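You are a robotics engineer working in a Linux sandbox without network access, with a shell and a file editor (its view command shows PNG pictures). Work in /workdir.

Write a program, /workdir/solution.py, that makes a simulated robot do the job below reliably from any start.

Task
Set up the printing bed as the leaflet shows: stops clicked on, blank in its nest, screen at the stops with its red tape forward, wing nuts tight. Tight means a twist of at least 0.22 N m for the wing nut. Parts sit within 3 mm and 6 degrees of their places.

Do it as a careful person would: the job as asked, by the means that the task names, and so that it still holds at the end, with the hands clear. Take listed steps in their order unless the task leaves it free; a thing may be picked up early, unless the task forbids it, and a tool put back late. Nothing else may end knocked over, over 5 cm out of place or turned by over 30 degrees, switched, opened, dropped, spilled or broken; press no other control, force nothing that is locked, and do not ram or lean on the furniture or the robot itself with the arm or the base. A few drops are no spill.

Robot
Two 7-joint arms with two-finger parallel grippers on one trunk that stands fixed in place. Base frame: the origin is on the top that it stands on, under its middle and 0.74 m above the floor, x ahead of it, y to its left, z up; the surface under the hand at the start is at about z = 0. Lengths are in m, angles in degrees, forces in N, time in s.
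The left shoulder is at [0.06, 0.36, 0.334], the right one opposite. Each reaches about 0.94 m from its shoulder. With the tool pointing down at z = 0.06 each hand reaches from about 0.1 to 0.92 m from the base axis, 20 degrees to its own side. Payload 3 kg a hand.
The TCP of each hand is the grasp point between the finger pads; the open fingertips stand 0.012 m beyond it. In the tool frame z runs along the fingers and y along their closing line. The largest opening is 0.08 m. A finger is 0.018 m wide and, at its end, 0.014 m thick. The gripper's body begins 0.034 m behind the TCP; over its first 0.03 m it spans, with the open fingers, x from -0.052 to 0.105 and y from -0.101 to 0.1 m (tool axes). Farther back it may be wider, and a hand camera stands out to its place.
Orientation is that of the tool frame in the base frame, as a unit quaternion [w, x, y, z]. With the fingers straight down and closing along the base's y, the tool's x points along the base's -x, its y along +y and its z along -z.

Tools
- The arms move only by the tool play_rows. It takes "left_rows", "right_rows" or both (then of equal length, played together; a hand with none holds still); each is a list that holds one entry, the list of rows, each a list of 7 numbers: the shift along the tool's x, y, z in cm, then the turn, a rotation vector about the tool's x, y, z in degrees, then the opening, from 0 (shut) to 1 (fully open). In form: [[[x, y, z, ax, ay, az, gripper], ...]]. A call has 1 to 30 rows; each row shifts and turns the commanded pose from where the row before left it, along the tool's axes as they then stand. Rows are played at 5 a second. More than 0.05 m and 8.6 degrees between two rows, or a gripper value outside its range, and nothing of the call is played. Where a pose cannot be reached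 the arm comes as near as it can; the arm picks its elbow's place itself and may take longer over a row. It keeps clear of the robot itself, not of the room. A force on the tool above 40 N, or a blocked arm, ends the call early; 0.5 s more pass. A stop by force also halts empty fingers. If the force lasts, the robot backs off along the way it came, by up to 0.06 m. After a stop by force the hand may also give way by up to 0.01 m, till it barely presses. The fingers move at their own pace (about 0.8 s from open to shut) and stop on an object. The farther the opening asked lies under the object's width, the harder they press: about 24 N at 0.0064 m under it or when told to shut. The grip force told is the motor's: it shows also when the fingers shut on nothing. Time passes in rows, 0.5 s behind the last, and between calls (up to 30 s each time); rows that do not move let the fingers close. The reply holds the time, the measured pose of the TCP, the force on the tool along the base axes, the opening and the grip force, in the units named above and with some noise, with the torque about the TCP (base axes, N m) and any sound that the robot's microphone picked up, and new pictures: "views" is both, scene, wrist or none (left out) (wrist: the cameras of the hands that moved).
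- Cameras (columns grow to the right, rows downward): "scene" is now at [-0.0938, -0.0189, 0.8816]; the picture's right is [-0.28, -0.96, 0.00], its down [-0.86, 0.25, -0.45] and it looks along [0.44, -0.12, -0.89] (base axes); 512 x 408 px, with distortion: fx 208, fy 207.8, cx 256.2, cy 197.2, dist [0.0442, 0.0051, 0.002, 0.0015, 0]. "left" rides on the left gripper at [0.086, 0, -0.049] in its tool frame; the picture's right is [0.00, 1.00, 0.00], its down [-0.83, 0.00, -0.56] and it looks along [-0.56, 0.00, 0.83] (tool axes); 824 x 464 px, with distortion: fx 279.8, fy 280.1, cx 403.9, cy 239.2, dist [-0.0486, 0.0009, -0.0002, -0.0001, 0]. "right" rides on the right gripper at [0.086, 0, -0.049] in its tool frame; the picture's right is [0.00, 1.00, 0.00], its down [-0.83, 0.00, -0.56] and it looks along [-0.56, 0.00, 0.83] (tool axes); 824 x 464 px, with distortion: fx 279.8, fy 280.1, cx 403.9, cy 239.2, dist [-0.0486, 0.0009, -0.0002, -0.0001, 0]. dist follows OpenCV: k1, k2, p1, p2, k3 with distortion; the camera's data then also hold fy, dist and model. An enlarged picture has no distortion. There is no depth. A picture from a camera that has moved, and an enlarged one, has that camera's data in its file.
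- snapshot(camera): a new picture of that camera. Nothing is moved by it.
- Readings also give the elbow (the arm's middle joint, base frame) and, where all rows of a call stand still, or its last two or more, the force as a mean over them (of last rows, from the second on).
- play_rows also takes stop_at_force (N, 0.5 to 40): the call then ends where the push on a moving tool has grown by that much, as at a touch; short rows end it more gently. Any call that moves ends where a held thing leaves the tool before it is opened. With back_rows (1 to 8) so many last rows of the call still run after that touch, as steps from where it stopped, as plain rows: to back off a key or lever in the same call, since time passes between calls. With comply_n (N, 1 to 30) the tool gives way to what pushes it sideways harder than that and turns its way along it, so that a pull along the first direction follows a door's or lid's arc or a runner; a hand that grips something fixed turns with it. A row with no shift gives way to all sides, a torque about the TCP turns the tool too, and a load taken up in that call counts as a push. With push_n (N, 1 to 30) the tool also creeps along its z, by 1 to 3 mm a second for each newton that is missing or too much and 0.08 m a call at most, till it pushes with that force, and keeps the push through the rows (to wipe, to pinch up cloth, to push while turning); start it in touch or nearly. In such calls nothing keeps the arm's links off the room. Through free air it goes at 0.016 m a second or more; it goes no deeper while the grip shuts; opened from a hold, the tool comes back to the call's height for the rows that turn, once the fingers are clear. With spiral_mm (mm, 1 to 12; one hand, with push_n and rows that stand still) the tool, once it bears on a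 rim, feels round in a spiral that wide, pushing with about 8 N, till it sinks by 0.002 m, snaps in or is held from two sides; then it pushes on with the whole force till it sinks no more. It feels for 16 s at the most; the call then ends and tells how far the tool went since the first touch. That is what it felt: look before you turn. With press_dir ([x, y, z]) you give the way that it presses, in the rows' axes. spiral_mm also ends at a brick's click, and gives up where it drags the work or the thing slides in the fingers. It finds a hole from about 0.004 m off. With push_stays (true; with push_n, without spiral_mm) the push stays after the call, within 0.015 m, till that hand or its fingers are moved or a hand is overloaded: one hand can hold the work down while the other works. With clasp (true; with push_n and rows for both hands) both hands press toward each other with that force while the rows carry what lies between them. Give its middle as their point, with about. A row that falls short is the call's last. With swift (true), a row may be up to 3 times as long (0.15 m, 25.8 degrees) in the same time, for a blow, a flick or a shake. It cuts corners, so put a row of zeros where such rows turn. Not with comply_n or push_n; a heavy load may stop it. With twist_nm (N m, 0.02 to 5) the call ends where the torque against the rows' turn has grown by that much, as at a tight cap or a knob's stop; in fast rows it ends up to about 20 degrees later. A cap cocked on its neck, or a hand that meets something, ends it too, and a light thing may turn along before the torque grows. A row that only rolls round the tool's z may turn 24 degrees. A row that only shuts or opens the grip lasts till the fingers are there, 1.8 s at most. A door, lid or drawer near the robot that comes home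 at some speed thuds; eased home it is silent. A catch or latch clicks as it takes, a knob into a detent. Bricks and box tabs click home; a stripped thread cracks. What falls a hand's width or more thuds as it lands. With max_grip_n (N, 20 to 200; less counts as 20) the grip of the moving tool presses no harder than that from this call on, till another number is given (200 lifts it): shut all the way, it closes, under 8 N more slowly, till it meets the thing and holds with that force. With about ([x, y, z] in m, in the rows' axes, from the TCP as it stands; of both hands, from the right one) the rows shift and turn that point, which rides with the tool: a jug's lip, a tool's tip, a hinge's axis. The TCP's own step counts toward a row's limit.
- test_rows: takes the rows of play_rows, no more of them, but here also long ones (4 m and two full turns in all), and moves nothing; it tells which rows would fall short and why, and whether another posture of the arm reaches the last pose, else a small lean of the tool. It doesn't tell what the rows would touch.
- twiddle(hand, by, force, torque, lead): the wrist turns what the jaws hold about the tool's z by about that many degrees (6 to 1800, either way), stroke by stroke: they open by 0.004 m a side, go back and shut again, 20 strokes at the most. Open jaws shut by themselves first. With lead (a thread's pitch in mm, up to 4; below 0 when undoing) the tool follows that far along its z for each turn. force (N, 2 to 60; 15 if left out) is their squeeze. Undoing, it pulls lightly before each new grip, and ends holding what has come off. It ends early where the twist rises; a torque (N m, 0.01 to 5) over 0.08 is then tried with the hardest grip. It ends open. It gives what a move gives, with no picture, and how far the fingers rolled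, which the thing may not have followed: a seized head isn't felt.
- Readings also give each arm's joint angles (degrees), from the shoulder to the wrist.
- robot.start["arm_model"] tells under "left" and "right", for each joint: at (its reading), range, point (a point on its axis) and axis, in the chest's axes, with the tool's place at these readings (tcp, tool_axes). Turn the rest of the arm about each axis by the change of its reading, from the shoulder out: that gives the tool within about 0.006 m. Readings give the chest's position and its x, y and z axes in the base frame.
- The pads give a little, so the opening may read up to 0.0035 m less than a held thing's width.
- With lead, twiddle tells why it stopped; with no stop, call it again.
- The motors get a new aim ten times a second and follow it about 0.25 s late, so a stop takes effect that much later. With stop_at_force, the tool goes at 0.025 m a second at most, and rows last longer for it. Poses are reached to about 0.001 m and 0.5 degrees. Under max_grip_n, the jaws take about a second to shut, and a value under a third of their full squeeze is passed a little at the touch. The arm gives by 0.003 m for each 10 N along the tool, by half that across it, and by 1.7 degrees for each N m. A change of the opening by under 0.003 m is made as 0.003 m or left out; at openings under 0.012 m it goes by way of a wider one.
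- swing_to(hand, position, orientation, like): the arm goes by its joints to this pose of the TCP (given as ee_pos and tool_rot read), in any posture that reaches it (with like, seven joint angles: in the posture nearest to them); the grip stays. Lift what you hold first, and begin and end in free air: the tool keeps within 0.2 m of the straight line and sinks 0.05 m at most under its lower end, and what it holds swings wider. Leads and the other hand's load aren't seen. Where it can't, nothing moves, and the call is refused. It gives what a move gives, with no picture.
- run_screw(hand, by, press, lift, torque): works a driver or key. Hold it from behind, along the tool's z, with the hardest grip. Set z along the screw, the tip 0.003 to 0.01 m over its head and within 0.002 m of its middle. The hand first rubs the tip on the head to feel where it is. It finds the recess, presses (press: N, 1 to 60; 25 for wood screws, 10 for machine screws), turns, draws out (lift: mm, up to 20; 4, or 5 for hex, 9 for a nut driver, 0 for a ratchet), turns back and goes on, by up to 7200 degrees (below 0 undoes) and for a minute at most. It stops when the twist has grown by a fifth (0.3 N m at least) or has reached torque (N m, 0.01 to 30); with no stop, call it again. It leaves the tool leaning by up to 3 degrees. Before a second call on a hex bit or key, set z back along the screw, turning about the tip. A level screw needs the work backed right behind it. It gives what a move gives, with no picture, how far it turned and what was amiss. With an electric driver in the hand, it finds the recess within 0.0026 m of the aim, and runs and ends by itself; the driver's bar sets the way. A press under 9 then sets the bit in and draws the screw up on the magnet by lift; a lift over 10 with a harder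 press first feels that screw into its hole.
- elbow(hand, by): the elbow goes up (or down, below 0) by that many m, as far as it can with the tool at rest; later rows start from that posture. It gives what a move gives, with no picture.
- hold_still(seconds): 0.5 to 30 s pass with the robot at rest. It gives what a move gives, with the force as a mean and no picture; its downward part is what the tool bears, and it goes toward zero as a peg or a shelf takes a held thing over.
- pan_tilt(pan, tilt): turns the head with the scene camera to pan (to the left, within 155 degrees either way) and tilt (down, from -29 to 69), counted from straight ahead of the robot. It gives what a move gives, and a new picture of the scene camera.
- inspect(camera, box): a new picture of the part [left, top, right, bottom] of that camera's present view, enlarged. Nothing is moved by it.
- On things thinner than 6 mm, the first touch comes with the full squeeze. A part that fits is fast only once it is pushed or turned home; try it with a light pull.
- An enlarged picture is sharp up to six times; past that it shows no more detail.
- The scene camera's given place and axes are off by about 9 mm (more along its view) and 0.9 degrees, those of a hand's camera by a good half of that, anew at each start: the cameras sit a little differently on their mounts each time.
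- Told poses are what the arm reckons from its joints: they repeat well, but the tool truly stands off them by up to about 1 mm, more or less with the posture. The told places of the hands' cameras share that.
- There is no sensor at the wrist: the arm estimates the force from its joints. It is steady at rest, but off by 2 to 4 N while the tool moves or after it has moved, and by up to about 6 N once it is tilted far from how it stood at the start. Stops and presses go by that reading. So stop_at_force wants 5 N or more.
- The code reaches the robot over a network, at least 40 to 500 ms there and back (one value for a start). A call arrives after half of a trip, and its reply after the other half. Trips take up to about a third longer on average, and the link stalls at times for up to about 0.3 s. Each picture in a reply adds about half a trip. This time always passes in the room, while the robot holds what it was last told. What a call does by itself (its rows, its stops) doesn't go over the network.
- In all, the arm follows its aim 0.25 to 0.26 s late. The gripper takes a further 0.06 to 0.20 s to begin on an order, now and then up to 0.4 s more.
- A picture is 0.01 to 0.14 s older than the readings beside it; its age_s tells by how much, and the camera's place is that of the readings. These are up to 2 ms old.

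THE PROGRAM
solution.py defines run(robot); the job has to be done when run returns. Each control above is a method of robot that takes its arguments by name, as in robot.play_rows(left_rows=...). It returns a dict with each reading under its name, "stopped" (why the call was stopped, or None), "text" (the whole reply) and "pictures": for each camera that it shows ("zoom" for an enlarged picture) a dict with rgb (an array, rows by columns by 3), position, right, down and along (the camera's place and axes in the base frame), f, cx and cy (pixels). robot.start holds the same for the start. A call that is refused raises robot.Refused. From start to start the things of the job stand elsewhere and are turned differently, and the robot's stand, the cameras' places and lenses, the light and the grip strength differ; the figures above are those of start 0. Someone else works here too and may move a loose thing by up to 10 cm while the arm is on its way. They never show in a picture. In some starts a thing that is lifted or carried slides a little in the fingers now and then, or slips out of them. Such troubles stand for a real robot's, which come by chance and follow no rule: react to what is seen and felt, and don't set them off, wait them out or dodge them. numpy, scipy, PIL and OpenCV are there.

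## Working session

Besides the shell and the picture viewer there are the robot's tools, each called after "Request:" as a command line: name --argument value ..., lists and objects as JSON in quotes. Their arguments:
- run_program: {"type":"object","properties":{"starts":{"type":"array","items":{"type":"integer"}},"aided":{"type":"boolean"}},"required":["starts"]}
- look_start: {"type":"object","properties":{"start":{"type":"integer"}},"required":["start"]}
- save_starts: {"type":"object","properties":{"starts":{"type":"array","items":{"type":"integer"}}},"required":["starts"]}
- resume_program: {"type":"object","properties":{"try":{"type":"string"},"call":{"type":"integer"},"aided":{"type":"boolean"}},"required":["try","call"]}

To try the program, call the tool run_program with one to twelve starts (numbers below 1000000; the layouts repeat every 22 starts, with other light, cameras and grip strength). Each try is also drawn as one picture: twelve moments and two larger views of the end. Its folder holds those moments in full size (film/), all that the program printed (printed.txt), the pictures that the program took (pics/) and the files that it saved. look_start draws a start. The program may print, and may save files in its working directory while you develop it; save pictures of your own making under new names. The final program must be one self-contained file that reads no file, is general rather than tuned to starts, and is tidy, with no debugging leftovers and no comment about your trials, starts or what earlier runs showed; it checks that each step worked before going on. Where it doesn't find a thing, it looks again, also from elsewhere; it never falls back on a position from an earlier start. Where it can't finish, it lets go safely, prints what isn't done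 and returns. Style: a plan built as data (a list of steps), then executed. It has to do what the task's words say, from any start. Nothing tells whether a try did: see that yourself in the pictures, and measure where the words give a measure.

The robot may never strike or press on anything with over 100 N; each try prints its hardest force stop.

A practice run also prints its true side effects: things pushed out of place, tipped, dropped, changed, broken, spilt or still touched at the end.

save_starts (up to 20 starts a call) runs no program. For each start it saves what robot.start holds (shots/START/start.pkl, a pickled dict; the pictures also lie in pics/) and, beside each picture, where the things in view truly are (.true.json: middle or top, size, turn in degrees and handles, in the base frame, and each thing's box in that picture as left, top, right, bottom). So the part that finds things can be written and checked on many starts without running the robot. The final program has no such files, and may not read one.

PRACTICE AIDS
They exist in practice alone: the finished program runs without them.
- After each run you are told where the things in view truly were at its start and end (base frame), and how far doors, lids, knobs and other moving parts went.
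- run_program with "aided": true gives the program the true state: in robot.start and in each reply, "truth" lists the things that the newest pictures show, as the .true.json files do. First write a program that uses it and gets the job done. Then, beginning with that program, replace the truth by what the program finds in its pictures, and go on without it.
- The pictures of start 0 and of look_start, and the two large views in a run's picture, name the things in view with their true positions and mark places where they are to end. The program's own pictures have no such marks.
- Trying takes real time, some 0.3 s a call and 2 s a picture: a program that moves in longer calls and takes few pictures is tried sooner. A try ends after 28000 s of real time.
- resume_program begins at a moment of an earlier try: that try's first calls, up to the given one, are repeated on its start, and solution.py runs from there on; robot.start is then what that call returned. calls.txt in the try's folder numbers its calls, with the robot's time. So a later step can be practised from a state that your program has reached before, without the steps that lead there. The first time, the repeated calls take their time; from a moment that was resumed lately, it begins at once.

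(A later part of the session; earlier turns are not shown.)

```bash
cd /workdir && cat src/36_find.py
```

```text
# ---------------------------------------------------------------- finding things by their colour

CELL = 2 * MM
QUALITY = operator.attrgetter("quality")
SURE = 0.4


def ramp(values, low, high):
    return np.clip((values - low) / (high - low), 0, 1)


def tones(rgb):
    """Warmth, greenness and lightness, as logarithms."""
    red, green, blue = np.moveaxis(np.log(rgb + 8), -1, 0)
    return np.stack([(red - blue) / 2, green - (red + blue) / 2, green], -1)


def bench_tone(view):
    pixels = tones(view.rgb[::4, ::4]).reshape(-1, 3)
    warmth = np.percentile(pixels[:, 0], 80)
    return np.median(pixels[np.abs(pixels[:, 0] - warmth) < 0.09], 0)


def evidence(colour, tone):
    """How well tones, taken against the bench's, suit a colour."""
    warm, green, light = np.moveaxis(tone, -1, 0)
    grey = ramp(warm, -0.1, -0.2) * ramp(warm, -0.54, -0.44)
    return {
        "plate": lambda: grey * ramp(green, 0.015, 0.045) * ramp(light, -0.6, -0.3),
        "blue": lambda: ramp(warm, -0.42, -0.54),
        "white": lambda: grey * ramp(light, 0.25, 0.5) * ramp(green, 0.07, 0.04),
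        "black": lambda: grey * ramp(light, 0.1, -0.15) * ramp(green, 0.06, 0.03),
        "orange": lambda: ramp(warm, 0.05, 0.13) * ramp(green, -0.25, -0.15),
        "metal": lambda: ramp(warm, -0.06, -0.16) * ramp(warm, -0.5, -0.42) * ramp(np.abs(green), 0.06, 0.035),
        "bench": lambda: ramp(np.abs(warm), 0.11, 0.07) * ramp(np.abs(green), 0.07, 0.045),
    }[colour]()


def ground(area, cell, z):
    """A level grid of points (x by y by 3) over the area x0, x1, y0, y1."""
    x, y = np.meshgrid(np.arange(*area[:2], cell), np.arange(*area[2:], cell), indexing="ij")
    return np.stack([x, y, np.full_like(x, z)], -1)


def covered(view, bodies, margin):
    """The part of the picture that these bodies take up."""
    mask = np.zeros(view.rgb.shape[:2], np.uint8)
    for shape, pose in bodies:
        for solid in shape.solids:
            pixels = view.project(moved(pose, solid.corners))
            pixels = pixels[(np.abs(pixels) < 5000).all(1)]
            if len(pixels) > 2:
                cv2.fillConvexPoly(mask, cv2.convexHull(pixels.round().astype(np.int32)), 1)
    return cv2.dilate(mask, np.ones((2 * margin + 1,) * 2, np.uint8))


def from_above(view, points, known):
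    """The tones at the points, taken against the bench's, and which points show beside the known bodies."""
    pixels = view.project(points)
    shown = view.inside(pixels)
    column, row = np.where(shown[..., None], pixels, 0).round().astype(int).transpose(2, 0, 1)
    shown &= covered(view, [*view.blockers, *known], 4)[row, column] == 0
    return tones(view.colours(pixels)) - bench_tone(view), shown


def stencil(kind, yaw):
    """Weights over the kind's patch of colour and over a band round it."""
    length, width = np.array(kind.patch[:2]) * MM
    reach = np.ceil((np.hypot(length, width) + 20 * MM) / CELL) * CELL
    points = moved(turn(Z, -yaw), ground((-reach, reach + CELL / 2) * 2, CELL, 0))
    x, y = points[..., 0], points[..., 1]
    beyond = np.hypot(x, y) - length if length == width else np.maximum(np.abs(x) - length, np.abs(y) - width)
    inner, outer = beyond < 0, (beyond > 9 * MM) & (beyond < 18 * MM)
    if kind is BEDS:
        rail = (np.abs(x) < 105 * MM) & (np.abs(y - 76 * MM) < 18 * MM)
        inner, outer = inner & ~rail & ((np.abs(x) > 105 * MM) | (y < 40 * MM)), outer | rail
    return np.float32(inner / inner.sum()), np.float32(outer / outer.sum())


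def sightings(view, kind, area, least, known=()):
    """Places in the area, best first, where the view shows a patch like this kind's: score, point, yaw."""
    points = ground(area, CELL, kind.patch[2] * MM)
    tone, shown = from_above(view, points, known)
    shade = np.float32(evidence(kind.colour, tone) * shown)
    stray = np.float32(shade + 0.35 * (1 - ramp(tone[..., 0], -0.15, -0.08) * shown))
    step = 360 if kind.patch[0] == kind.patch[1] else 7.5 if kind.patch[0] > 50 else 15
    yaws = np.arange(0, kind.lies[0].period or 360, step)
    scores = np.array([cv2.filter2D(shade, -1, inner) - cv2.filter2D(stray, -1, outer)
                       for inner, outer in (stencil(kind, yaw) for yaw in yaws)])
    best, found = ndimage.gaussian_filter(scores.max(0), 0.7), []
    while best.max() > least and len(found) < 8:
        place = np.unravel_index(best.argmax(), best.shape)
        found.append((best[place], points[place], yaws[scores[:, place[0], place[1]].argmax()]))
        best[np.linalg.norm(points - points[place], axis=2) < (min(kind.patch[:2]) + 12) * MM] = -1
    return found


def settle(views, thing, reaches, others=(), give=0.0):
    """The thing, drawn to its edges while it stays on its support, or seems to within about `give`."""
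    spread = np.array([0.02, 0.02, give, 0, 0, 0.5 if thing.lie.period else 0])
    fit = Fit(views, thing.kind.shape, thing.pose, spread, reaches, thing.base, others)
    sunk = (thing.pose - fit.pose)[2, 3]
    quality = fit.quality * min(1, fit.bared / 0.7) * ramp(abs(sunk), 4 * MM, 2 * MM)
    if thing.lie is BLANKS.lies[1]:
        quality **= 2  # one side of a flat blank looks much like a blank on edge
    return Thing(thing.kind, thing.lie, raised(fit.pose, sunk) @ inverse(thing.lie.pose), quality)


def as_known(found, known):
    """A thing as it was found; a stop that rests much as it did keeps what was known about its ends."""
    if known.lie is STOP_ON_HEAD or known.lie is STOP_ON_SIDE:
        for yaw in (0, 180):
            twin = Thing(known.kind, known.lie, found.frame @ turn(Z, yaw), found.quality)
            axis = twin.pose[:3, 2]
            if abs(axis @ found.pose[:3, 2]) > 0.9 and axis @ known.pose[:3, 2] > 0.5:
                return twin
    return found


def leaning(view, thing, tilt, reaches, others):
    """The thing, tilted and drawn to its edges, with its lowest corner kept on the support."""
    shape, middle = thing.kind.shape, shift(*thing.corners.mean(0)) @ turn(Z, yaw_of(thing.frame))
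    spread = np.array([0.02, 0.02, 0.005, 0.3, 0.3, 0.5])
    pose = Fit([view], shape, middle @ tilt @ inverse(middle) @ thing.pose, spread, reaches, middle, others).pose
    corners = moved(pose, shape.corners)
    low = corners[corners[:, 2].argmin()]
    sight = low - view.pose[:3, 3]
    pose = shift(*sight * (thing.base[2, 3] - low[2]) / sight[2]) @ pose
    twins = [pose @ turn(Z, yaw) @ turn(X, roll) for yaw in (0, 180) for roll in (0, 180 * (thing.kind is BLANKS))]
    rests = [(lie, twin @ inverse(lie.pose)) for lie in thing.kind.lies for twin in twins]
    lie, frame = max(rests, key=lambda rest: rest[1][2, 2])
    return settle([view], Thing(thing.kind, lie, frame), (1.5, 0.8), others)


def leeway(thing, others):
    """For points all over the thing, how far off the nearest of the other bodies stands up."""
    points = moved(thing.pose, skin(thing.kind.shape.solids, 8 * MM))
    points[:, 2] = np.maximum(points[:, 2], thing.base[2, 3] + 1.5 * MM)
    room = Room(list(others))
    tops = room.halves[:, 2] - room.backs[:, 2, 3]
    return room.to_boxes(points, tops > thing.base[2, 3] + 1 * MM).min(1, initial=1.0)


def marking(view, thing, others):
    """How well the mark shows that tells a thing from its half-turned twin: the heel hole, or the red of the tape."""
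    if thing.kind is STRAPS:
        return Fit([view], STRAP_HEEL, thing.pose, np.full(6, 1e-4), (0.6,), others=others).quality
    points = moved(thing.pose, TAPE)
    pixels = view.project(points)
    shown = view.inside(pixels) & ~view.blocked(points, [*view.blockers, *others])
    return float(np.sum(-0.15 - tones(view.colours(pixels))[shown, 1]) / (shown.sum() + 3))


def oriented(view, thing, others=()):
    """Of a thing and its half-turned twin, the one whose mark shows."""
    if thing.kind is not STRAPS and thing.kind is not SCREENS:
        return thing
    twin = Thing(thing.kind, thing.lie, thing.frame @ turn(Z, 180), thing.quality)
    return max(thing, twin, key=lambda guess: marking(view, guess, others))


def recognise(view, kind, frames, others=()):
    """The best way in which a thing of this kind, resting at about one of the frames, explains the view."""
    guesses = []
    for frame, lie in itertools.product(frames, kind.lies):
        sight, height = (frame - view.pose)[:3, 3], moved(lie.pose, kind.shape.corners)[:, 2].max()
        foot = shift(*sight[:2] / sight[2] * max(0, height - 0.03)) @ frame  # a tall thing shows beyond its foot
        yaws = range(0, lie.period or 1, 30) if kind.patch[0] == kind.patch[1] else [0]
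        guesses += [Thing(kind, lie, foot @ turn(Z, yaw)) for yaw in yaws]
    size = max(kind.patch[:2]) / 10
    rough, fine = (4 + size, 3 + size / 2, 2.5), (3, 2, 1.2, 0.8)
    guesses = sorted((settle([view], guess, rough, others) for guess in guesses), key=QUALITY)[-4:]
    guesses = [settle([view], guess, fine, others) for guess in guesses]
    best = max(guesses, key=QUALITY)
    hopped = [settle([view], Thing(kind, best.lie, best.frame @ hop), (5, *fine), others) for hop in kind.hops[1:]]
    best = max([best, *hopped], key=QUALITY)
    if best.quality < kind.sure + 0.15 and leeway(best, others).min() < 12 * MM:
        tilts = [turn(axis, degrees) for axis in (X, Y) for degrees in (-28, -12, 12, 28)]
        rivals = (leaning(view, guess, tilt, rough + fine, others) for guess in guesses for tilt in tilts)
        rivals = [rival for rival in rivals if rival.quality > best.quality + 0.08]
        best = max([best, *(rival for rival in rivals if leeway(rival, others).min() < 3 * MM)], key=QUALITY)
    return oriented(view, best, others)


class Land:
    """The bench as the views show it: its walls, and a bound on the height of whatever else stands on it."""

    AREA, CELL = (-0.2, 1.1, -1.2, 1.4), 0.01

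    def __init__(self, views, known):
        points = ground(self.AREA, self.CELL, 0)
        bare = seen = np.zeros(points.shape[:2], bool)
        for view in views:
            tone, shown = from_above(view, points, known)
            bare, seen = bare | shown & (evidence("bench", tone) > 0.3), seen | shown
        square = np.ones((3, 3), bool)
        bare = ndimage.binary_opening(ndimage.binary_closing(bare), square)
        labels, _ = ndimage.label(bare | ~seen & ndimage.binary_fill_holes(seen))
        bare &= labels == np.bincount(labels[bare]).argmax()
        x, y = points[bare].T[:2] / MM
        (right, left), front = np.percentile(y, [0.1, 99.9]), x.max()
        self.walls = Shape([box(-300, 1500, left, left + 500, 0, 1500), box(-300, 1500, right - 500, right, 0, 1500),
                            box(front, front + 500, -1500, 1500, 0, 1500)])
        taken = ndimage.binary_opening(seen & ~bare & (points[..., 0] > 0.25), square)
        broad = ndimage.binary_opening(taken, np.ones((12, 12), bool))
        broad = ndimage.binary_dilation(ndimage.binary_dilation(broad, square, 4, taken), square[:1])
        sloping = np.minimum(2 * self.CELL * np.cumsum(np.maximum.accumulate(broad, 0), 0), 0.28)
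        height = np.maximum(0.03 * (taken & ~ndimage.binary_dilation(broad, square)), sloping)
        levels = np.arange(0, 0.46, self.CELL)
        self.field = self.CELL * (ndimage.distance_transform_edt(levels >= height[..., None]) - 0.7)

    def gaps(self, points):
        cells = (points - [*self.AREA[::2], 0]) / self.CELL
        return ndimage.map_coordinates(self.field, np.moveaxis(cells, -1, 0), order=1, mode="nearest")
```

```bash
cd /workdir && cat src/80_job.py src/90_main.py src/50_plan.py
```

```text
# ---------------------------------------------------------------- the job

class Fitter(Hands):
    """Carries the plan's steps out; `seated` is the pose on the bed of a part whose step is yet to be finished."""

    NUT_GRIP = 17 * MM
    TIGHT = 0.45  # N m: the 0.22 that the task asks, and a margin for the error of the torque reading

    def __init__(self, robot):
        super().__init__(robot)
        self.seated, self.working = None, None
        self.mishaps = Trouble, ValueError, robot.Refused

    def sight_bed(self, arm, others=()):
        """Makes sure from above that the bed stands where it stood."""
        before, view = self.bed, arm.look()
        if self.refit_bed([view], others) is None and not self.spot_bed(view, around(before[:3, 3], 0.3)):
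            self.find_bed()
            raise Trouble("the bed was out of sight")
        if np.any(np.greater(apart(before, self.bed), (0.012, 6))):
            raise Trouble("the bed has shifted")

    def make_room(self):
        """Draws the bed out a little by its rail, if a hand could not turn between a stud and a pillar."""
        studs = moved(self.bed, np.array([(*stud, 0) for stud in STUDS]) * MM)
        away = min((stud[:2] - pillar[:2] for stud in studs for pillar in PILLARS), key=np.linalg.norm)
        pull = shift(*away / np.linalg.norm(away) * 0.03)
        plate = moved(pull @ self.bed, ground((-0.139, 0.14, -0.092, 0.117), 4 * MM, 6 * MM))
        if np.linalg.norm(away) > 0.22 or Room(self.bodies()[1:], self.land).gaps(plate).min() < 5 * MM:
            return
        paths = [approach(self.bed @ tool_at((x * MM, 88.4 * MM, 39 * MM), yaw, pitch))
                 for x in (-20, 0, 20) for yaw in (0, 180) for pitch in (0, -20, 20)]
        cost, joints, path, arm = self.best_path(paths, 0.07)
        if np.isfinite(cost):
            self.come_over(arm, [*path, pull @ path[-1]], joints)
            arm.grip(0.07)
            self.sight_bed(arm)
            arm.reach(path[1], 0.03)
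            arm.reach(path[2], 0.01)
            try:
                arm.grip(0)
                arm.move(pull @ arm.aim, 3 * MM)
            finally:
                self.bed = arm.pose @ inverse(path[2]) @ self.bed
                arm.grip(0.07)
            self.rise(arm)
            self.sight_bed(arm)

    def line_up(self, step, yaw):
        """Brings the load over its seat by sight; returns the way in."""
        arm, shape = self.load.arm, self.load.kind.shape
        for _ in range(4):
            poses = arm.pose @ self.load.pose, self.bed @ step.seat @ turn(Z, yaw)
            close = arm.look_at(np.vstack([moved(pose, shape.corners * 1.3) for pose in poses]))
            bed = self.refit_bed([close, arm.look()], [(shape, self.mind_load(close))])
            if bed is None:
                raise Trouble("the bed does not show well")
            way = way_in(step, bed, yaw, self.load.pose)
            error = step_of(inverse(arm.pose @ self.load.pose) @ way[0] @ self.load.pose)
            arm.creep(way[0])
            if np.hypot(*error[:2]) < 1.2 * MM and np.linalg.norm(error[3:]) < 0.025:
                break
        return way

    def lower(self, step, way):
        """Leads the load into its seat, by feel where it bears on a rim; returns whether it went in."""
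        arm = self.load.arm
        seated = way[-1][2, 3] + (step.slack - step.way_in[-1][2]) * MM
        arm.creep(way[1])
        bias = arm.aim @ inverse(arm.pose)
        all(arm.ease(bias @ goal) for goal in way[2:])
        for _ in range(2):
            if arm.pose[2, 3] > seated:
                arm.feel()
        return arm.pose[2, 3] < seated

    def place(self, step):
        load = self.load
        arm = load.arm
        cost, joints, paths = (rated[0] for rated in self.seatings(arm, step, [load.pose]))
        chosen = cost.argmin()
        if not np.isfinite(cost[chosen]):
            load.use = "shunt"
            raise Trouble(f"the {load.kind.name} cannot be seated as it is held")
        self.come_over(arm, paths[chosen], joints[chosen], load.corners)
        arm.rest()
        self.sight_bed(arm, [(load.kind.shape, self.mind_load())])
        if apart(arm.aim, paths[chosen, 1])[0] > 0.02:
            arm.reach(paths[chosen, 1])
        for _ in range(2):
            arm.reach(raised(way_in(step, self.bed, step.turns[chosen], load.pose)[0], 4 * MM), 0.03)
            way = self.line_up(step, step.turns[chosen])
            arm.heard = ""
            if self.lower(step, way) or not arm.ease(raised(arm.aim, way[0][2, 3] - arm.aim[2, 3])):
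                self.seated, self.working = inverse(self.bed) @ arm.pose @ load.pose, arm
                self.load = None
                return arm.let_go(step.release * MM)
        self.shunned.append((arm, paths[chosen, -1]))
        raise Trouble(f"the {load.kind.name} does not go in")

    def retrieve(self, step):
        """Looks for a part that has left the fingers; right over its seat it may have fallen in."""
        load, self.load = self.load, None
        arm, part = load.arm, inverse(self.bed) @ load.arm.pose @ load.pose
        offset = (part - step.seat)[:3, 3] / MM
        if np.hypot(*offset[:2]) < 3 and offset[2] < step.way_in[1][2] + 1:
            self.seated, self.working = part, arm
            return arm.grip(step.release * MM)
        arm.grip(load.grasp.gape)
        self.rise(arm)
        self.scan(arm, [load.kind], around(arm.pose[:3, 3], 0.25), 0.2)
        if len(self.places(load.kind)) < load.kind.number:
            self.seek(load.kind, arm.pose[:3, 3])

    def click(self, step):
        """Presses a stop home with the shut fingertips."""
        arm = self.working
        tips = moved(arm.aim, np.array([[-9, 0, 12], [9, 0, 12]]) * MM)
        lowest = tips[tips[:, 2] < tips[:, 2].min() + 2 * MM].mean(0)
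        touch = shift(*moved(self.bed @ step.seat, [0, 0, 10 * MM]) - lowest) @ arm.aim
        proud = max(0, (self.seated - step.seat)[2, 3])
        for _ in range(2):
            if "snap" not in arm.heard:
                arm.reach(raised(arm.aim, max(0, touch[2, 3] + proud + 10 * MM - arm.aim[2, 3])), 0.015)
                arm.grip(0)
                arm.creep(raised(touch, proud + 3 * MM))
                idle = arm.force[2]
                while "snap" not in arm.heard and arm.force[2] - idle < 31 and arm.aim[2, 3] > touch[2, 3] - 16 * MM:
                    if arm.move(raised(arm.aim, -2 * MM if arm.force[2] < 24 else -1 * MM), 1.1 * MM)["stopped"]:
                        break
                arm.move(raised(touch, proud + 8 * MM), 0.01)
        if "snap" not in arm.heard:
            self.confirm(step)
            self.loose.append(Thing(STOPS, STOP_ON_HEAD, self.bed @ step.seat @ at(0, 0, -10)))
            self.seated = None
            raise Trouble("the stop sits on its pin but does not click, so it is to be turned over")
        self.seated = step.seat

    def sight_nut(self, arm, step):
        """The nut on its stud; it may have lagged behind the fingers."""
        nut = self.bed @ self.seated
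        view = arm.look_at(moved(nut, NUT.corners * 1.6))
        spread, others = np.array([0.003, 0.003, 0.0015, 0, 0, 0.3]), self.bodies()
        fits = [Fit([view], NUT, nut @ turn(Z, lag), spread, (4, 2.5, 1.2, 0.6), others=others) for lag in (0, 20, 40)]
        if max(fit.quality for fit in fits) < SURE + 0.15:
            fits += [Fit([view], NUT, raised(nut, rise * MM) @ turn(Z, lag), spread, (4, 2.5, 1.2, 0.6), others=others)
                     for lag in range(0, 180, 30) for rise in (-3, 0, 3)]
        fit = max(fits, key=QUALITY)
        if fit.quality < 0.3:
            if (self.seated - step.seat)[2, 3] > 5 * MM:
                self.seated = None
            raise Trouble("the wing nut does not show on its stud")
        self.bed = shift(*(fit.pose - self.bed @ step.seat)[:2, 3]) @ self.bed
        self.seated = inverse(self.bed) @ fit.pose
        return fit.pose

    def stand_over_nut(self, step):
        """Takes an open hand down round the nut; returns the arm and the yaw where its strokes end."""
        nut, rated = self.bed @ self.seated, []
        stations = (1.4 * self.headroom, 180), (0, 180), (0, 215), (0, 120), (0, 60), (0, 0)
        paths = [[tool_at(nut[:3, 3] + (self.NUT_GRIP + height) * Z, yaw + back) for height, back in stations]
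                 for yaw in ROUND]
        for arm in self.skilled:
            cost, joints = self.rate(arm, paths, step.release * MM)
            rated += zip(cost + 0.3 * (arm is not self.working), joints, paths, itertools.repeat(arm))
        cost, joints, path, arm = min(rated, key=lambda entry: entry[0])
        if not np.isfinite(cost):
            self.stoop(step)
        self.come_over(arm, path, joints)
        self.working = arm
        arm.grip(step.release * MM)
        self.sight_bed(arm, [(NUT, nut)])
        self.seated = at(*(step.seat - self.seated)[:2, 3] / MM, 0) @ self.seated
        arm.reach(tool_at((self.bed @ self.seated)[:3, 3] + (self.NUT_GRIP + 0.025) * Z, yaw_of(path[1])), 0.03)
        return arm, path[-1]

    def screw_down(self, step):
        """Turns the nut by its hub and wings, half a turn a stroke, till it is down and tight.

        Each grip leans a little toward where the stud stood at first, so that the loose bed does not wander.
        """
        arm, last = self.stand_over_nut(step)
        idle, anchor = [0.0], self.bed @ step.seat
        for _ in range(30):
            nut = self.sight_nut(arm, step)
            nut = shift(*np.clip((anchor - nut)[:2, 3], -1 * MM, 1 * MM)) @ nut
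            down = (self.seated - step.seat)[2, 3] < 2 * MM
            stroke = (yaw_of(nut) + 90 - yaw_of(last) - 35) % 180 + 35
            arm.creep(tool_at(nut[:3, 3] + self.NUT_GRIP * Z, yaw_of(last) + stroke))
            if not arm.reaches([arm.aim @ turn(Z, stroke / 2), arm.aim @ turn(Z, stroke)]):
                self.shunned.append((arm, last))
                raise Trouble("the wrist has no room to turn")
            try:
                tight, turned = self.turn_nut(arm, stroke, down, np.median(idle))
                idle += [] if down or tight else [arm.twist]
            finally:
                arm.grip(step.release * MM)
            self.seated = raised(self.seated, -turned / 360 * MM) @ turn(Z, -turned)
            if tight and down:
                return
            arm.play(arm.roll(stroke - turned - 180))
        raise Trouble("the wing nut does not come tight")

    def turn_nut(self, arm, stroke, gently, idle):
        """Shuts the hand and rolls it; returns whether the nut is tight and how far the hand went.

        It is tight when the torque stays well above the idle one, or when the wings wedge the jaws apart.
        """
        arm.grip(0)
        if not 10 * MM < arm.width < 16 * MM:
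            return False, 0.0
        start, turned, twists = arm.pose, 0.0, [0.0, 0.0]
        for _ in range(30):
            gently |= bool(arm.play(arm.roll(min(10 if gently else 360, stroke - turned), 1 * MM),
                                    **({} if gently else {"twist_nm": 0.5}))["stopped"])
            turned = (yaw_of(start) - yaw_of(arm.pose) + 45) % 360 - 45
            twists.append(arm.twist - idle)
            if np.mean(twists[-3:]) > self.TIGHT or arm.width > 16.5 * MM:
                return True, turned
            if turned > stroke - 5:
                break
        return False, turned

    def confirm(self, step):
        """Checks by sight that the part sits in its seat; if not, it counts as loose again."""
        arm, kind = self.working, step.kind
        arm.move(raised(arm.aim, max(0, step.seat[2, 3] + 0.06 - arm.aim[2, 3])), 0.02)
        seat = min((step.seat @ turn(Z, yaw) for yaw in step.turns), key=lambda seat: apart(seat, self.seated)[1])
        close = arm.look_at(moved(self.bed @ seat, kind.shape.corners * 1.5))
        bed = self.refit_bed([close, arm.look()], [(kind.shape, self.bed @ seat)])
        bed = self.bed if bed is None else bed
        spread = np.array([0.003, 0.003, 0.001, 0.02, 0.02, 0.1 if kind.lies[0].period else 0])
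        fit, *rivals = (Fit([close], kind.shape, bed @ seat @ hop, spread, (3, 2, 1, 0.6), others=self.bodies())
                        for hop in kind.hops)
        fit = max([fit, *(rival for rival in rivals if rival.quality > fit.quality + 0.03)], key=QUALITY)
        frame = fit.pose @ inverse(kind.lies[0].pose)
        found = oriented(close, Thing(kind, kind.lies[0], frame), self.bodies())
        offset, sight = (fit.pose - bed @ seat)[:3, 3], (fit.pose - close.pose)[:3, 3]
        offset -= 0.6 * sight * (offset @ sight) / (sight @ sight)  # depth is seen least well
        if fit.quality < 0.35 or np.linalg.norm(offset) > 2 * MM or apart(found.pose, bed @ seat)[1] > 4:
            self.loose.append(Thing(kind, found.lie, flat(*frame[:2, 3], yaw_of(found.frame), frame[2, 3])))
            self.seated = None
            raise Trouble(f"the {kind.name} does not sit right")
        self.seated = seat

    def carry_out(self, step):
        self.detours, self.misses, self.headroom = 0, 0, self.HIGH
        for _ in range(45):
            try:
                if self.seated is not None:
                    getattr(self, step.finish)(step)
                    self.mounted.append((step.kind, self.seated))
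                    self.built, self.seated = self.built.joined(step.kind.shape, self.seated), None
                    return
                if self.load is None:
                    self.fetch(step)
                elif self.load.is_lost():
                    self.retrieve(step)
                elif self.load.use == "fit" and self.load.setbacks < 2:
                    self.place(step)
                else:
                    self.put_down(step)
            except self.mishaps as trouble:
                print(f"{step.name}: {trouble}")
                if self.load:
                    self.load.setbacks += 1
                    self.load.arm.rest(1.0)
        raise GiveUp(f"too many setbacks with the {step.name}")

    def leave(self):
        """Lets go of any load where something bears it, and takes the hands clear."""
        if self.load:
            arm = self.load.arm
            with contextlib.suppress(*self.mishaps):
                arm.move(raised(arm.aim, -moved(arm.aim, self.load.corners)[:, 2].min()), 0.02, stop_at_force=8)
            arm.let_go(self.load.grasp.gape)
        for arm in self.arms:
            try:
                self.park(arm)
            except self.mishaps as trouble:
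                print(f"the {arm.name} hand stays where it is: {trouble}")


def run(robot):
    fitter, steps = Fitter(robot), list(PLAN)
    try:
        fitter.survey()
        with contextlib.suppress(*fitter.mishaps):
            fitter.make_room()
        while steps:
            fitter.carry_out(steps[0])
            print(f"done: {steps.pop(0).name}")
    except (GiveUp, *fitter.mishaps) as reason:
        print(f"stopping: {reason}")
        print("not done: " + ", ".join(step.name for step in steps))
    fitter.leave()


# ---------------------------------------------------------------- choosing postures

MAST = np.array([[-0.005, 0, z] for z in np.arange(0.02, 0.9, 0.06)])
PILLARS = np.array([[0.06, 0.36, 0.101], [0.06, -0.36, 0.101], [-0.005, 0, 0.036]])  # x, y, radius kept clear


class Room:
    """All that the hands and arms have to keep clear of: the bench, boxes round known bodies, and the rest."""

    def __init__(self, bodies, land=None):
        self.land = land
        backs, halves = [inverse(shift(z=-0.5))], [[3, 3, 0.5]]
        for shape, pose in bodies + ([(land.walls, np.eye(4))] if land else []):
            for solid in shape.solids:
                low, high = solid.corners.min(0), solid.corners.max(0)
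                backs.append(inverse(pose @ shift(*(low + high) / 2)))
                halves.append((high - low) / 2)
        self.backs, self.halves = np.array(backs), np.array(halves)

    def gaps(self, points):
        """Each point's distance from the nearest thing."""
        low, high = points.reshape(-1, 3).min(0), points.reshape(-1, 3).max(0)
        near = self.to_boxes((low + high) / 2, slice(None)) < np.linalg.norm(high - low) / 2 + 0.15
        near[0] = True
        gaps = self.to_boxes(points, near).min(-1)
        return np.minimum(gaps, self.land.gaps(points)) if self.land else gaps

    def to_boxes(self, points, chosen):
        backs = self.backs[chosen]
        local = points @ backs[:, :3, :3].reshape(-1, 3).T + backs[:, :3, 3].ravel()
        beyond = np.abs(local.reshape(*points.shape[:-1], -1, 3)) - self.halves[chosen]
        return np.linalg.norm(np.maximum(beyond, 0), axis=-1) + np.minimum(beyond.max(-1), 0)


def skin(solids, spacing):
    """Points on the faces of these solids' bounding boxes."""
    points = []
    for solid in solids:
        low, high = solid.corners.min(0), solid.corners.max(0)
        grid = np.array(list(itertools.product(*(np.linspace(a, b, int((b - a) / spacing) + 2)
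                                                 for a, b in zip(low, high)))))
        points.append(grid[(np.isclose(grid, low) | np.isclose(grid, high)).any(1)])
    return np.vstack(points)


@functools.lru_cache(maxsize=None)
def hand_skin(opening):
    solids = hand_shape(opening).solids
    return skin(solids[:4], 6 * MM), skin(solids[4:], 14 * MM)


def crowding(gaps, least, fade):
    """A cost that grows as the gaps close, and is endless under the least one."""
    return np.where(gaps < least, np.inf, np.exp(-np.maximum(gaps - least, 0) / fade))


def carried(poses, points):
    return points @ poses[:, :3, :3].transpose(0, 2, 1) + poses[:, None, :3, 3]


def to_pillars(points):
    return (np.linalg.norm(points[..., None, :2] - PILLARS[:, :2], axis=-1) - PILLARS[:, 2]).min()


def hand_cost(room, pose, opening):
    """How near the hand comes to things and the robot; the fingertips may all but touch what they stand over."""
    fingers, body = (moved(pose, points) for points in hand_skin(opening))
    to_robot = min(to_pillars(pose[:3, 3]) - 25 * MM, to_pillars(fingers), to_pillars(body))
    fingers[:, 2] = np.maximum(fingers[:, 2] + 0.5 * MM, fingers[:, 2].min() + 0.8 * MM)
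    return float(2 * crowding(room.gaps(fingers).min(), 0.3 * MM, 3 * MM)
                 + 3 * crowding(room.gaps(body).min(), 3 * MM, 8 * MM)
                 + 5 * crowding(to_robot, -1 * MM, 6 * MM))


def arm_gaps(arm, other, room, joints):
    """How far these postures stay beyond a safe distance from the rest of the robot, the arm itself and the room."""
    centres, radii = arm.chain.balls(joints)
    tool = arm.chain.forward(joints)[0]
    hand = carried(tool, np.array([[0, -75, -65], [0, 0, -65], [0, 75, -65], [90, 0, -68], [0, 0, -5]]) * MM)
    parts, sizes = np.concatenate([centres[:, 7:], hand], 1), np.r_[radii[7:], 0.04, 0.045, 0.04, 0.03, 0.025]
    far_centres, far_radii = other.chain.balls(other.home_joints[None])
    fixed = np.vstack([far_centres[0], MAST, moved(other.home, [0, 0, -0.05])])
    fixed_sizes = np.r_[far_radii[:7], far_radii[7:] + 0.03, np.full(len(MAST), 0.045), 0.14]
    to_robot = np.linalg.norm(parts[:, :, None] - fixed, axis=3) - sizes[:, None] - fixed_sizes
    to_self = np.linalg.norm(parts[:, 8:, None] - centres[:, None, :9], axis=3) - sizes[8:, None] - radii[:9]
    to_room = room.gaps(centres[:, 7:]) - radii[7:] - np.r_[[0.04] * 6, [0.01] * 5]
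    return np.c_[to_robot.min((1, 2)), to_self.min((1, 2)), to_room.min(1)]


def arm_cost(arm, other, room, joints):
    return arm.chain.strain(joints) + 3 * crowding(arm_gaps(arm, other, room, joints), 0, 0.015).sum(1)


def postures(arm, other, room, paths):
    """For each path of poses, the cost of the best way to follow it and the posture to begin in."""
    seeds = arm.chain.seeds(paths[:, -1])
    count = seeds.shape[1]
    goals = np.repeat(paths, count, 0)
    joints, fine = arm.chain.solve(goals[:, -1], seeds.reshape(-1, 7), 25, pull=0.02)
    cost = np.where(fine, 0.0, np.inf)
    for k in reversed(range(paths.shape[1])):
        live = np.flatnonzero(np.isfinite(cost))
        if len(live):
            joints[live], fine = arm.chain.solve(goals[live, k], arm.chain.rolled(goals[live, k], joints[live]), 6)
            here = np.where(fine, arm_cost(arm, other, room, joints[live]), np.inf)
            cost[live] = np.maximum(cost[live], here)
    cost = (cost + 0.05 * np.abs(joints - arm.joints).max(1)).reshape(-1, count)
    return cost.min(1), joints.reshape(-1, count, 7)[np.arange(len(paths)), cost.argmin(1)]


def route(arm, other, room, end, load):
    """The postures to pass from the present one to the end, so that the arm, the hand and the load stay clear."""
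    tips = np.array([[0, y, 12] for y in range(-54, 55, 18)]) * MM
    points = np.vstack([hand_skin(0.08)[1][::5], tips, *load])

    def gaps(joints):
        to_room = room.gaps(carried(arm.chain.forward(joints)[0], points)).min() / 2 - 0.022
        return np.r_[arm_gaps(arm, other, room, joints).min(0), to_room]

    def shortfall(stops):
        return max((least - gaps(np.linspace(a, b, 30))).max() for a, b in zip(stops, stops[1:]))

    ends = np.array([arm.joints, end])
    least, highs = np.minimum(gaps(ends), 0) - 1 * MM, arm.chain.forward(ends)[0]
    highs[:, 2, 3] = np.maximum(highs[:, 2, 3], 0.4)
    (up, over), home = arm.chain.solve(highs, ends, 15)[0], arm.home_joints
    aside = (home + ends.sum(0)) / 3 + np.random.default_rng(0).normal(0, 0.5, (60, 7))
    vias = [[], [up], [over], [home], [up, over], [up, home], [home, over], [up, home, over]]
    vias += [[joints] for joints in np.clip(aside, arm.chain.low + 0.1, arm.chain.high - 0.1)]
    routes = [[arm.joints, *via, end] for via in vias]
    best = next((stops for stops in routes if shortfall(stops) <= 0), None) or min(routes, key=shortfall)
    if shortfall(best) > 0.012:
        raise Trouble(f"the {arm.name} arm finds no clear way")
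    return best
```

```bash
cd /workdir && cat src/25_kinds.py src/27_steps.py; cat /tmp/o123.py /tmp/t2.py; cat dev/skip50.py dev/resume.py; cat dbuild.sh; nproc
```

```text
# ---------------------------------------------------------------- how the parts lie, look and are held

def at(x, y, z):
    return shift(x * MM, y * MM, z * MM)


class Grasp(NamedTuple):
    """The tool's pose over a resting part, the width held, the opening on the way there, the pitch to set it down at.

    Its use is to "fit" the part to the bed, to "right" it, to "tip" it onto its side or to "shunt" it elsewhere.
    Before the jaws shut the hand sinks on by `dip`, so that the fingertips touch the support.
    With a `roll` the part is set down leaning toward one finger, so that it tips over that way.
    """
    tool: np.ndarray
    width: float
    gape: float
    use: str
    pitch: float
    cost: float
    dip: float
    roll: float


def pinches(x, y, tips, yaws, pitches, width, spare, use, flip=0, cost=0.0, back=0, roll=0):
    """Grasps whose lowest finger corner stands `tips` mm high, over the point x, y or `back` mm short of it.

    With `tips` at 0 they feel for the support. The hand's pitch changes by `flip` before the part is set down.
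    """
    grasps, (tips, dip) = [], (tips, 0) if tips else (1.5, 2.5)
    for yaw, pitch in itertools.product(yaws, pitches):
        sine, cosine = np.sin(np.radians(pitch)), np.cos(np.radians(pitch))
        ahead = (12 * sine - 9 * np.sign(pitch) * cosine) * min(1.0, abs(pitch) / 45) + back * np.sign(pitch)
        centre = np.array([ahead, 0, tips + 12 * cosine + 9 * abs(sine)]) * MM
        tool = at(x, y, 0) @ turn(Z, yaw) @ tool_at(centre, 0, pitch)
        grasps.append(Grasp(tool, width * MM, (width + spare) * MM, use, pitch + flip,
                            cost + abs(pitch) / 30, dip * MM, roll))
    return grasps


def resting(shape, pose):
    """The pose, shifted so that the shape stands on the level with its middle over the origin."""
    corners = moved(pose, shape.corners)
    low, high = corners.min(0), corners.max(0)
    return shift(*-(low + high)[:2] / 2, -low[2]) @ pose


class Lie(NamedTuple):
    """A way to rest: the part's pose on its support, the turn after which it looks the same, its grasps."""
    pose: np.ndarray
    period: float
    grasps: list


class Kind(NamedTuple):
    """`patch` is where its colour shows from above: half length, half width and height in mm.

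    Its edges have to show with the quality `sure`.
    """
    name: str
    number: int
    shape: Shape
    colour: str
    patch: tuple
    sure: float
    lies: list

    @property
    def hops(self):
        """Shifts and turns to fit it from, for a fit can catch on edges that run beside the right ones."""
        steps = [step for step in (-18, -9, 9, 18) if abs(step) < max(self.patch[:2]) / 2]
        turns = [turn(Z, yaw) for yaw in (-18, -9, 9, 18) if self is NUTS]
        return [np.eye(4), *turns, *(at(step, 0, 0) for step in steps), *(at(0, step, 0) for step in steps)]


ROUND = range(0, 360, 30)

BEDS = Kind("bed", 1, BED, "plate", (139, 104, 21), 0.35, [Lie(np.eye(4), 360, [])])

STANDING_STOP_SHUNTS = (pinches(0, 0, 3, ROUND, (0, -29, 45), 18, 20, "shunt")
                        + pinches(0, 0, 2, ROUND, [52], 18, 20, "shunt", cost=3, back=4))
LYING_STOP_SHUNTS = (pinches(0, 0, 2, (0, 90, 180, 270), (0, -29, 45), 19, 20, "shunt")
                     + pinches(0, 0, 2, ROUND, (-29, 52), 26, 20, "shunt", cost=5, back=2))

STOPS = Kind("stop", 3, STOP, "orange", (9, 9, 12), 0.55, [
    Lie(at(0, 0, 10), 0, pinches(0, 0, 7.5, ROUND, [0], 18, 20, "fit")
        + pinches(0, 0, 6, ROUND, (-20, 22), 18, 20, "fit", cost=0.5) + STANDING_STOP_SHUNTS),
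    Lie(at(0, 0, 8.3) @ turn(Y, 90), 180,
        pinches(0, 0, 1.5, (0, 180), [45], 18, 20, "right", flip=-73)
        + pinches(0, 0, 1.5, (0, 180), [-28], 18, 20, "right", flip=73) + LYING_STOP_SHUNTS)])

# A stop looks the same from both ends, but clicks only one way up. These lies are known, never seen.
STOP_ON_HEAD = Lie(at(0, 0, 10) @ turn(Y, 180), 0,
                   pinches(0, 0, 2, ROUND, [45], 18, 20, "tip", flip=-73)
                   + pinches(0, 0, 2, ROUND, [-28], 18, 20, "tip", flip=73) + STANDING_STOP_SHUNTS)
STOP_ON_SIDE = Lie(at(0, 0, 8.3) @ turn(Y, 90), 360,
                   pinches(0, 0, 1.5, [0], [45], 18, 20, "right", flip=-73)
                   + pinches(0, 0, 1.5, [180], [-28], 18, 20, "right", flip=73) + LYING_STOP_SHUNTS)

BLANKS = Kind("blank", 1, BLANK, "white", (60, 27.5, 5), 0.55, [
    Lie(at(0, 0, 2.5), 180, pinches(0, 0, 1, (0, 180), [0], 55, 22, "fit")
        + pinches(0, 0, 0.5, (0, 180), (-15, 20), 55, 22, "fit", cost=2)
        + [grasp for x in (0, -24, 24, -48, 48) for spare, cost in ((22, abs(x) / 8), (9, abs(x) / 8 + 2))
           for grasp in pinches(x, 0, 0.5, (0, 180), (0, -20, 20, 40), 55, spare, "shunt", cost=cost)]),
    Lie(at(0, 0, 27.4) @ turn(X, 90), 180,
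        [grasp for x in (0, -30, 30)
         for grasp in pinches(x, 0, 36, (0, 180), (0, -20, 25), 5, 30, "right", cost=abs(x) / 10, roll=25)])])

SCREENS = Kind("screen", 1, SCREEN, "blue", (69, 38.5, 1), 0.5, [
    Lie(at(0, 0, 10), 180, pinches(0, -56, 3.5, (0, 180), (0, 15, 30), 18, 22, "fit")
        + pinches(0, -56, 3.5, (0, 180), [-15], 18, 22, "fit", cost=3)
        + [grasp for x, y in itertools.product((0, -30, 30), (-56, 56))
           for grasp in pinches(x, y, 3.5, (0, 180), (0, 25), 18, 22, "shunt", cost=abs(x) / 4)])])

STRAPS = Kind("strap", 2, STRAP, "black", (12, 30, 8), 0.5, [
    Lie(at(0, 0, 5), 180, pinches(0, 0, 2, (90, 270), (0, -15, 15, 30), 24, 22, "fit")
        + pinches(0, 0, 1.5, (90, 270), (0, -29, 45), 24, 22, "shunt")
        + pinches(0, 0, 2, (0, 180), (0, -29, 45), 60, 18, "shunt")),
    Lie(at(0, 0, 12) @ turn(Y, 90), 180,
        pinches(0, 0, 4, (0, 180), [40], 60, 18, "right", flip=-68)
        + pinches(0, 0, 4, (0, 180), [-25], 60, 18, "right", flip=68)
        + pinches(0, 0, 8, (90, 270), (0, -29, 45), 10, 20, "shunt")
        + pinches(0, 0, 4, (0, 180), [0], 60, 18, "shunt"))])

# Along a nut's axis the hand has to lean, for an upright finger would wedge between the wings.
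NUT_SHUNTS = (pinches(2.5, 0, 0, (0, 180), (0, -15, 15, -29, 30, 45), 36, 20, "shunt")
              + pinches(-2, 0, 0, (90, 270), (-29, 30, 45), 20, 22, "shunt", cost=2.5)
              + pinches(0, 0, 0, (0, 90, 180, 270), [52], 36, 20, "shunt", cost=3)
              + pinches(0, 0, 0, range(15, 360, 30), (-29, 52), 36, 20, "shunt", cost=5.5)
              + pinches(0, 0, 0, ROUND, (-29, 52), 36, 20, "shunt", cost=5.5)
              + pinches(0, 0, 0, ROUND, [52], 36, 20, "shunt", cost=10, back=4))
LYING_NUT_GRASPS = (pinches(2.5, 0, 0, [0], [45], 36, 20, "right", flip=-72)
                    + pinches(2.5, 0, 0, [0], [38], 36, 20, "right", flip=-65)
                    + pinches(2.5, 0, 0, [180], [-27], 36, 20, "right", flip=70, cost=0.5) + NUT_SHUNTS)

NUTS = Kind("wing nut", 2, NUT, "metal", (12, 12, 9), 0.4, [
    Lie(np.eye(4), 180, pinches(0, 0, 3.5, (90, 270), [0], 15, 22, "fit")
        + pinches(0, 0, 2, (90, 270), (0, -29, 20, 45), 15, 22, "shunt")
        + pinches(0, 0, 4, (0, 180), (0, -29, 45), 36, 20, "shunt", cost=4)),
    *(Lie(resting(NUT, turn(Y, 90) @ turn(Z, roll)), 360, LYING_NUT_GRASPS) for roll in (0, -16, 16)),
    Lie(resting(NUT, turn(Y, 122)), 360,
        pinches(3.5, 0, 0, [0], (10, 25, 45), 36, 20, "right", flip=-38)
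        + pinches(3.5, 0, 0, [180], (-25, -10, 5), 36, 20, "right", flip=38) + NUT_SHUNTS),
    Lie(resting(NUT, turn(Y, 180)), 180,
        pinches(0, 0, 0, (0, 180), [45], 36, 20, "right", flip=-73)
        + pinches(0, 0, 0, (0, 180), [-28], 36, 20, "right", flip=73) + NUT_SHUNTS)])

PARTS = (SCREENS, BLANKS, STRAPS, STOPS, NUTS)


class Thing:
    """A part that rests somewhere; `frame` stands under it, and is level unless the part leans on something."""

    def __init__(self, kind, lie, frame, quality=0.0):
        self.kind, self.lie, self.frame, self.quality = kind, lie, frame, quality
        self.pose = frame @ lie.pose
        self.corners = moved(self.pose, kind.shape.corners)
        self.base = flat(*frame[:2, 3], yaw_of(frame), self.corners[:, 2].min())

    def is_on_bed(self):
        return self.base[2, 3] > (PLATE - 2) * MM

    def is_within(self, shape, pose):
        return shape.holds(moved(inverse(pose), self.corners), 1.5 * MM).mean() > 0.1

    def grasps(self):
        """Its lie's grasps; where it leans, also the same ones with an upright hand, low enough for both its sides."""
        grasps = list(self.lie.grasps)
        if angle_between(self.frame[:3, 2], Z) > 4:
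            upright = np.eye(4)
            upright[:3, :3] = self.frame[:3, :3].T @ self.base[:3, :3]
            for grasp in self.lie.grasps:
                pivot = shift(*moved(grasp.tool, 6 * MM * Z))
                sag = abs((self.frame @ grasp.tool)[2, 1]) * grasp.width / 2 * (grasp.width > 40 * MM)
                tool = pivot @ upright @ shift(z=-sag) @ inverse(pivot) @ grasp.tool
                use = "shunt" if grasp.use == "fit" else grasp.use
                grasps.append(grasp._replace(tool=tool, use=use, cost=grasp.cost + 1))
        return grasps

    def snatches(self):
        """For a tight corner: pinches from every side and off its middle, with the jaws barely wider than it."""
        grasps = []
        for yaw, aside in itertools.product(range(0, 360, 15), (0, -6, 6, -12, 12, -22, 22)):
            corners = moved(inverse(self.base @ turn(Z, yaw)), self.corners) / MM
            low, high = corners.min(0), corners.max(0)
            x, y, _ = moved(turn(Z, yaw), (low + high) / 2 + aside * X)
            if (high - low)[1] < 70 and abs(aside) < (high - low)[0] / 2:
                pitches = (-25, 35, 52) if self.kind is NUTS and (high - low)[1] < 30 else (0, -25, 35, 52)
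                grasps += pinches(x, y, 0, [yaw], pitches, (high - low)[1], 8, "shunt", cost=abs(aside))
        return [grasp._replace(tool=inverse(self.frame) @ self.base @ grasp.tool) for grasp in grasps]


# ---------------------------------------------------------------- the plan

class Step(NamedTuple):
    """A part and its seat on the bed.

    `way_in` leads from where the part is lined up down into the seat, in mm from the seat.
    It counts as in when it has come within `slack` mm; the jaws then open to `release` mm.
    `turns` are the turns about its axis that leave it as good, and `finish` is what ends the step.
    """
    name: str
    kind: Kind
    seat: np.ndarray
    way_in: list
    slack: float
    release: float
    turns: tuple = (0,)
    finish: str = "confirm"


ONTO_PIN = [(0, 0, 18), (0, 0, 15.5), (0, 0, 2.5)]
INTO_NEST = [(0, 0, 8), (0, 0, 4), (0, 0, -0.5)]
UP_TO_STOPS = [(1.5, -2, 24), (1.5, -2, 16), (1.5, 0.7, 15.5), (1.5, 0.7, 8), (0.8, 0.2, 1), (0, 0, -1)]
OVER_STUD = [(0, 0, 32), (0, 0, 28), (0, 0, -0.5)]
ONTO_THREAD = [(0, 0, 22), (0, 0, 18), (0, 0, 7)]

PLAN = [
    Step("side stop", STOPS, at(*PINS[0], PLATE + 10), ONTO_PIN, 8, 34, ROUND, "click"),
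    Step("first front stop", STOPS, at(*PINS[1], PLATE + 10), ONTO_PIN, 8, 34, ROUND, "click"),
    Step("second front stop", STOPS, at(*PINS[2], PLATE + 10), ONTO_PIN, 8, 34, ROUND, "click"),
    Step("blank", BLANKS, at(0, 0, PLATE + 2.5), INTO_NEST, 1.7, 68, (0, 180)),
    Step("screen", SCREENS, at(0, 0, PADS + 10), UP_TO_STOPS, 2.5, 34),
    Step("first strap", STRAPS, at(*STUDS[0], RAIL + 5.5), OVER_STUD, 4, 40),
    Step("second strap", STRAPS, at(*STUDS[1], RAIL + 5.5), OVER_STUD, 4, 40),
    Step("first wing nut", NUTS, at(*STUDS[0], RAIL + 10.7), ONTO_THREAD, 10.5, 48, ROUND, "screw_down"),
    Step("second wing nut", NUTS, at(*STUDS[1], RAIL + 10.7), ONTO_THREAD, 10.5, 48, ROUND, "screw_down"),
]
exec(open('/workdir/dev/load.py').read())
import os
R='/workdir/runs/048_start123/pics/'
P=lambda n: loadpic(glob.glob(R+f'{int(n):03d}_*.png')[0][:-4])
MOUNT=shift(0.086,0,-0.049); MOUNT[:3,:3]=np.c_[[0,1,0],[-0.829,0,-0.559],[-0.559,0,0.829]]
def V(n,fix,w=0.08):
    v=View(P(n),fix); v.tool=v.told@inverse(MOUNT); v.blockers=[(Shape(hand_shape(w-2*MM).solids[:6]),v.tool)]; return v
bed0=flat(0.332,-0.007,-170)@at(0,-11.65,0)
if not os.path.exists('/tmp/fix123.pkl'):
    F={}
    for name,ns in (('left',(7,12,16,20,24)),('right',(29,33,37,41,44))):
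        b,F[name],q=calibrate([V(n,np.eye(4)) for n in ns],bed0,3*MM); print(name,q,step_of(F[name]),b[:3,3],yaw_of(b))
    pickle.dump(F,open('/tmp/fix123.pkl','wb'))
F=pickle.load(open('/tmp/fix123.pkl','rb'))
exec(open('/tmp/o123.py').read())
ov=[V(49,F['left']),V(62,F['left']),V(67,F['right'])]
land=Land(ov,[(BED,bed0)])
for z in (0.002,0.01,0.03):
    print(z,[round(float(land.gaps(np.array([[x,0.153,z]]))[0])*1000) for x in np.arange(0.48,0.58,0.01)])
bed=flat(0.333,-0.009,-171)@at(0,-11.65,0)
built=BED
for s in PLAN[:8]: built=built.joined(s.kind.shape,s.seat)
area=(0.0,0.72,bed[1,3]-0.66,bed[1,3]+0.62)
for n,h in ((662,'right'),(672,'left'),(679,'right'),(688,'left'),(699,'right'),(719,'right'),(752,'right'),(762,'left'),(813,'right')):
    v=V(n,F[h])
    for least,known in ((0.5,[(built,bed)]),(0.07,[])):
        if least==0.5: least=0.07
        print(n,len(known),[(round(float(s),2),*(p[:2]*1000).round().astype(int).tolist()) for s,p,y in sightings(v,NUTS,area,least,known)])


_K = 3
_DONE = PLAN[:_K]; del PLAN[:_K]; del PLAN[1:]
_sv = Bench.survey
def _survey(b):
    for s in _DONE:
        b.mounted.append((s.kind, s.seat)); b.built = b.built.joined(s.kind.shape, s.seat)

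    _sv(b)
    b.fixed.append((WOOD, flat(0.2477, 0.1378, 117.5, 0.012)))
Bench.survey = _survey


_run2 = run
def run(robot):
    st = robot.start
    for n in ('left', 'right'):
        if n not in st['pictures']: st['pictures'][n] = robot.snapshot(camera=n)['pictures'][n]
    if 'arm_model' not in st: st['arm_model'] = _MODEL
    _run2(robot)
_MODEL = {'left': {'at': [20.83, 14.88, 4.86, 106.36, -1.48, 58.8, 26.27], 'range': [[-164.0, 164.0], [-99.0, 99.0], [-164.0, 164.0], [6.0, 174.0], [-164.0, 164.0], [-33.0, 179.0], [-209.0, 119.0]], 'point': [[0.06, 0.36, 0.0], [0.06, 0.36, 0.0], [0.1358, 0.3311, 0.3054], [0.2076, 0.2964, 0.2843], [0.5414, 0.1339, 0.1561], [0.5414, 0.1339, 0.1561], [0.6203, 0.0949, 0.0491]], 'axis': [[0.0, 0.0, -1.0], [0.3556, 0.9346, 0.0], [-0.24, 0.0913, -0.9665], [0.4309, 0.9022, -0.0218], [-0.7671, 0.3789, 0.5177], [0.443, 0.8965, 0.0003], [-0.0004, -0.0001, 1.0]], 'slides': [False, False, False, False, False, False, False], 'tcp': [0.6204, 0.0949, -0.0509], 'tool_axes': [[-1.0, 0.0004, -0.0004], [0.0004, 1.0, 0.0001], [0.0004, 0.0001, -1.0]]}, 'right': {'at': [-3.39, -36.49, 0.12, 149.79, 0.08, 66.64, -3.28], 'range': [[-164.0, 164.0], [-99.0, 99.0], [-164.0, 164.0], [6.0, 174.0], [-164.0, 164.0], [-33.0, 179.0], [-209.0, 119.0]], 'point': [[0.06, -0.36, 0.0], [0.06, -0.36, 0.0], [-0.1276, -0.3489, 0.2541], [-0.0614, -0.3526, 0.3031], [0.3233, -0.3748, 0.227], [0.3233, -0.3748, 0.227], [0.4113, -0.38, 0.1201]], 'axis': [[0.0, 0.0, 1.0], [0.0591, 0.9983, 0.0], [-0.5936, 0.0351, 0.804], [0.0574, 0.9984, -0.0013], [0.9169, -0.0532, -0.3955], [0.0579, 0.9983, 0.0], [0.0011, -0.0001, -1.0]], 'slides': [False, False, False, False, False, False, False], 'tcp': [0.4114, -0.38, 0.0201], 'tool_axes': [[-1.0, 0.0007, -0.0011], [0.0007, 1.0, -0.0001], [0.0011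, -0.0001, -1.0]]}}
#!/bin/bash
cd /workdir; cat src/*.py dev/debug.py dev/trace.py "$@" > solution.py; python3 -m py_compile solution.py
2
```

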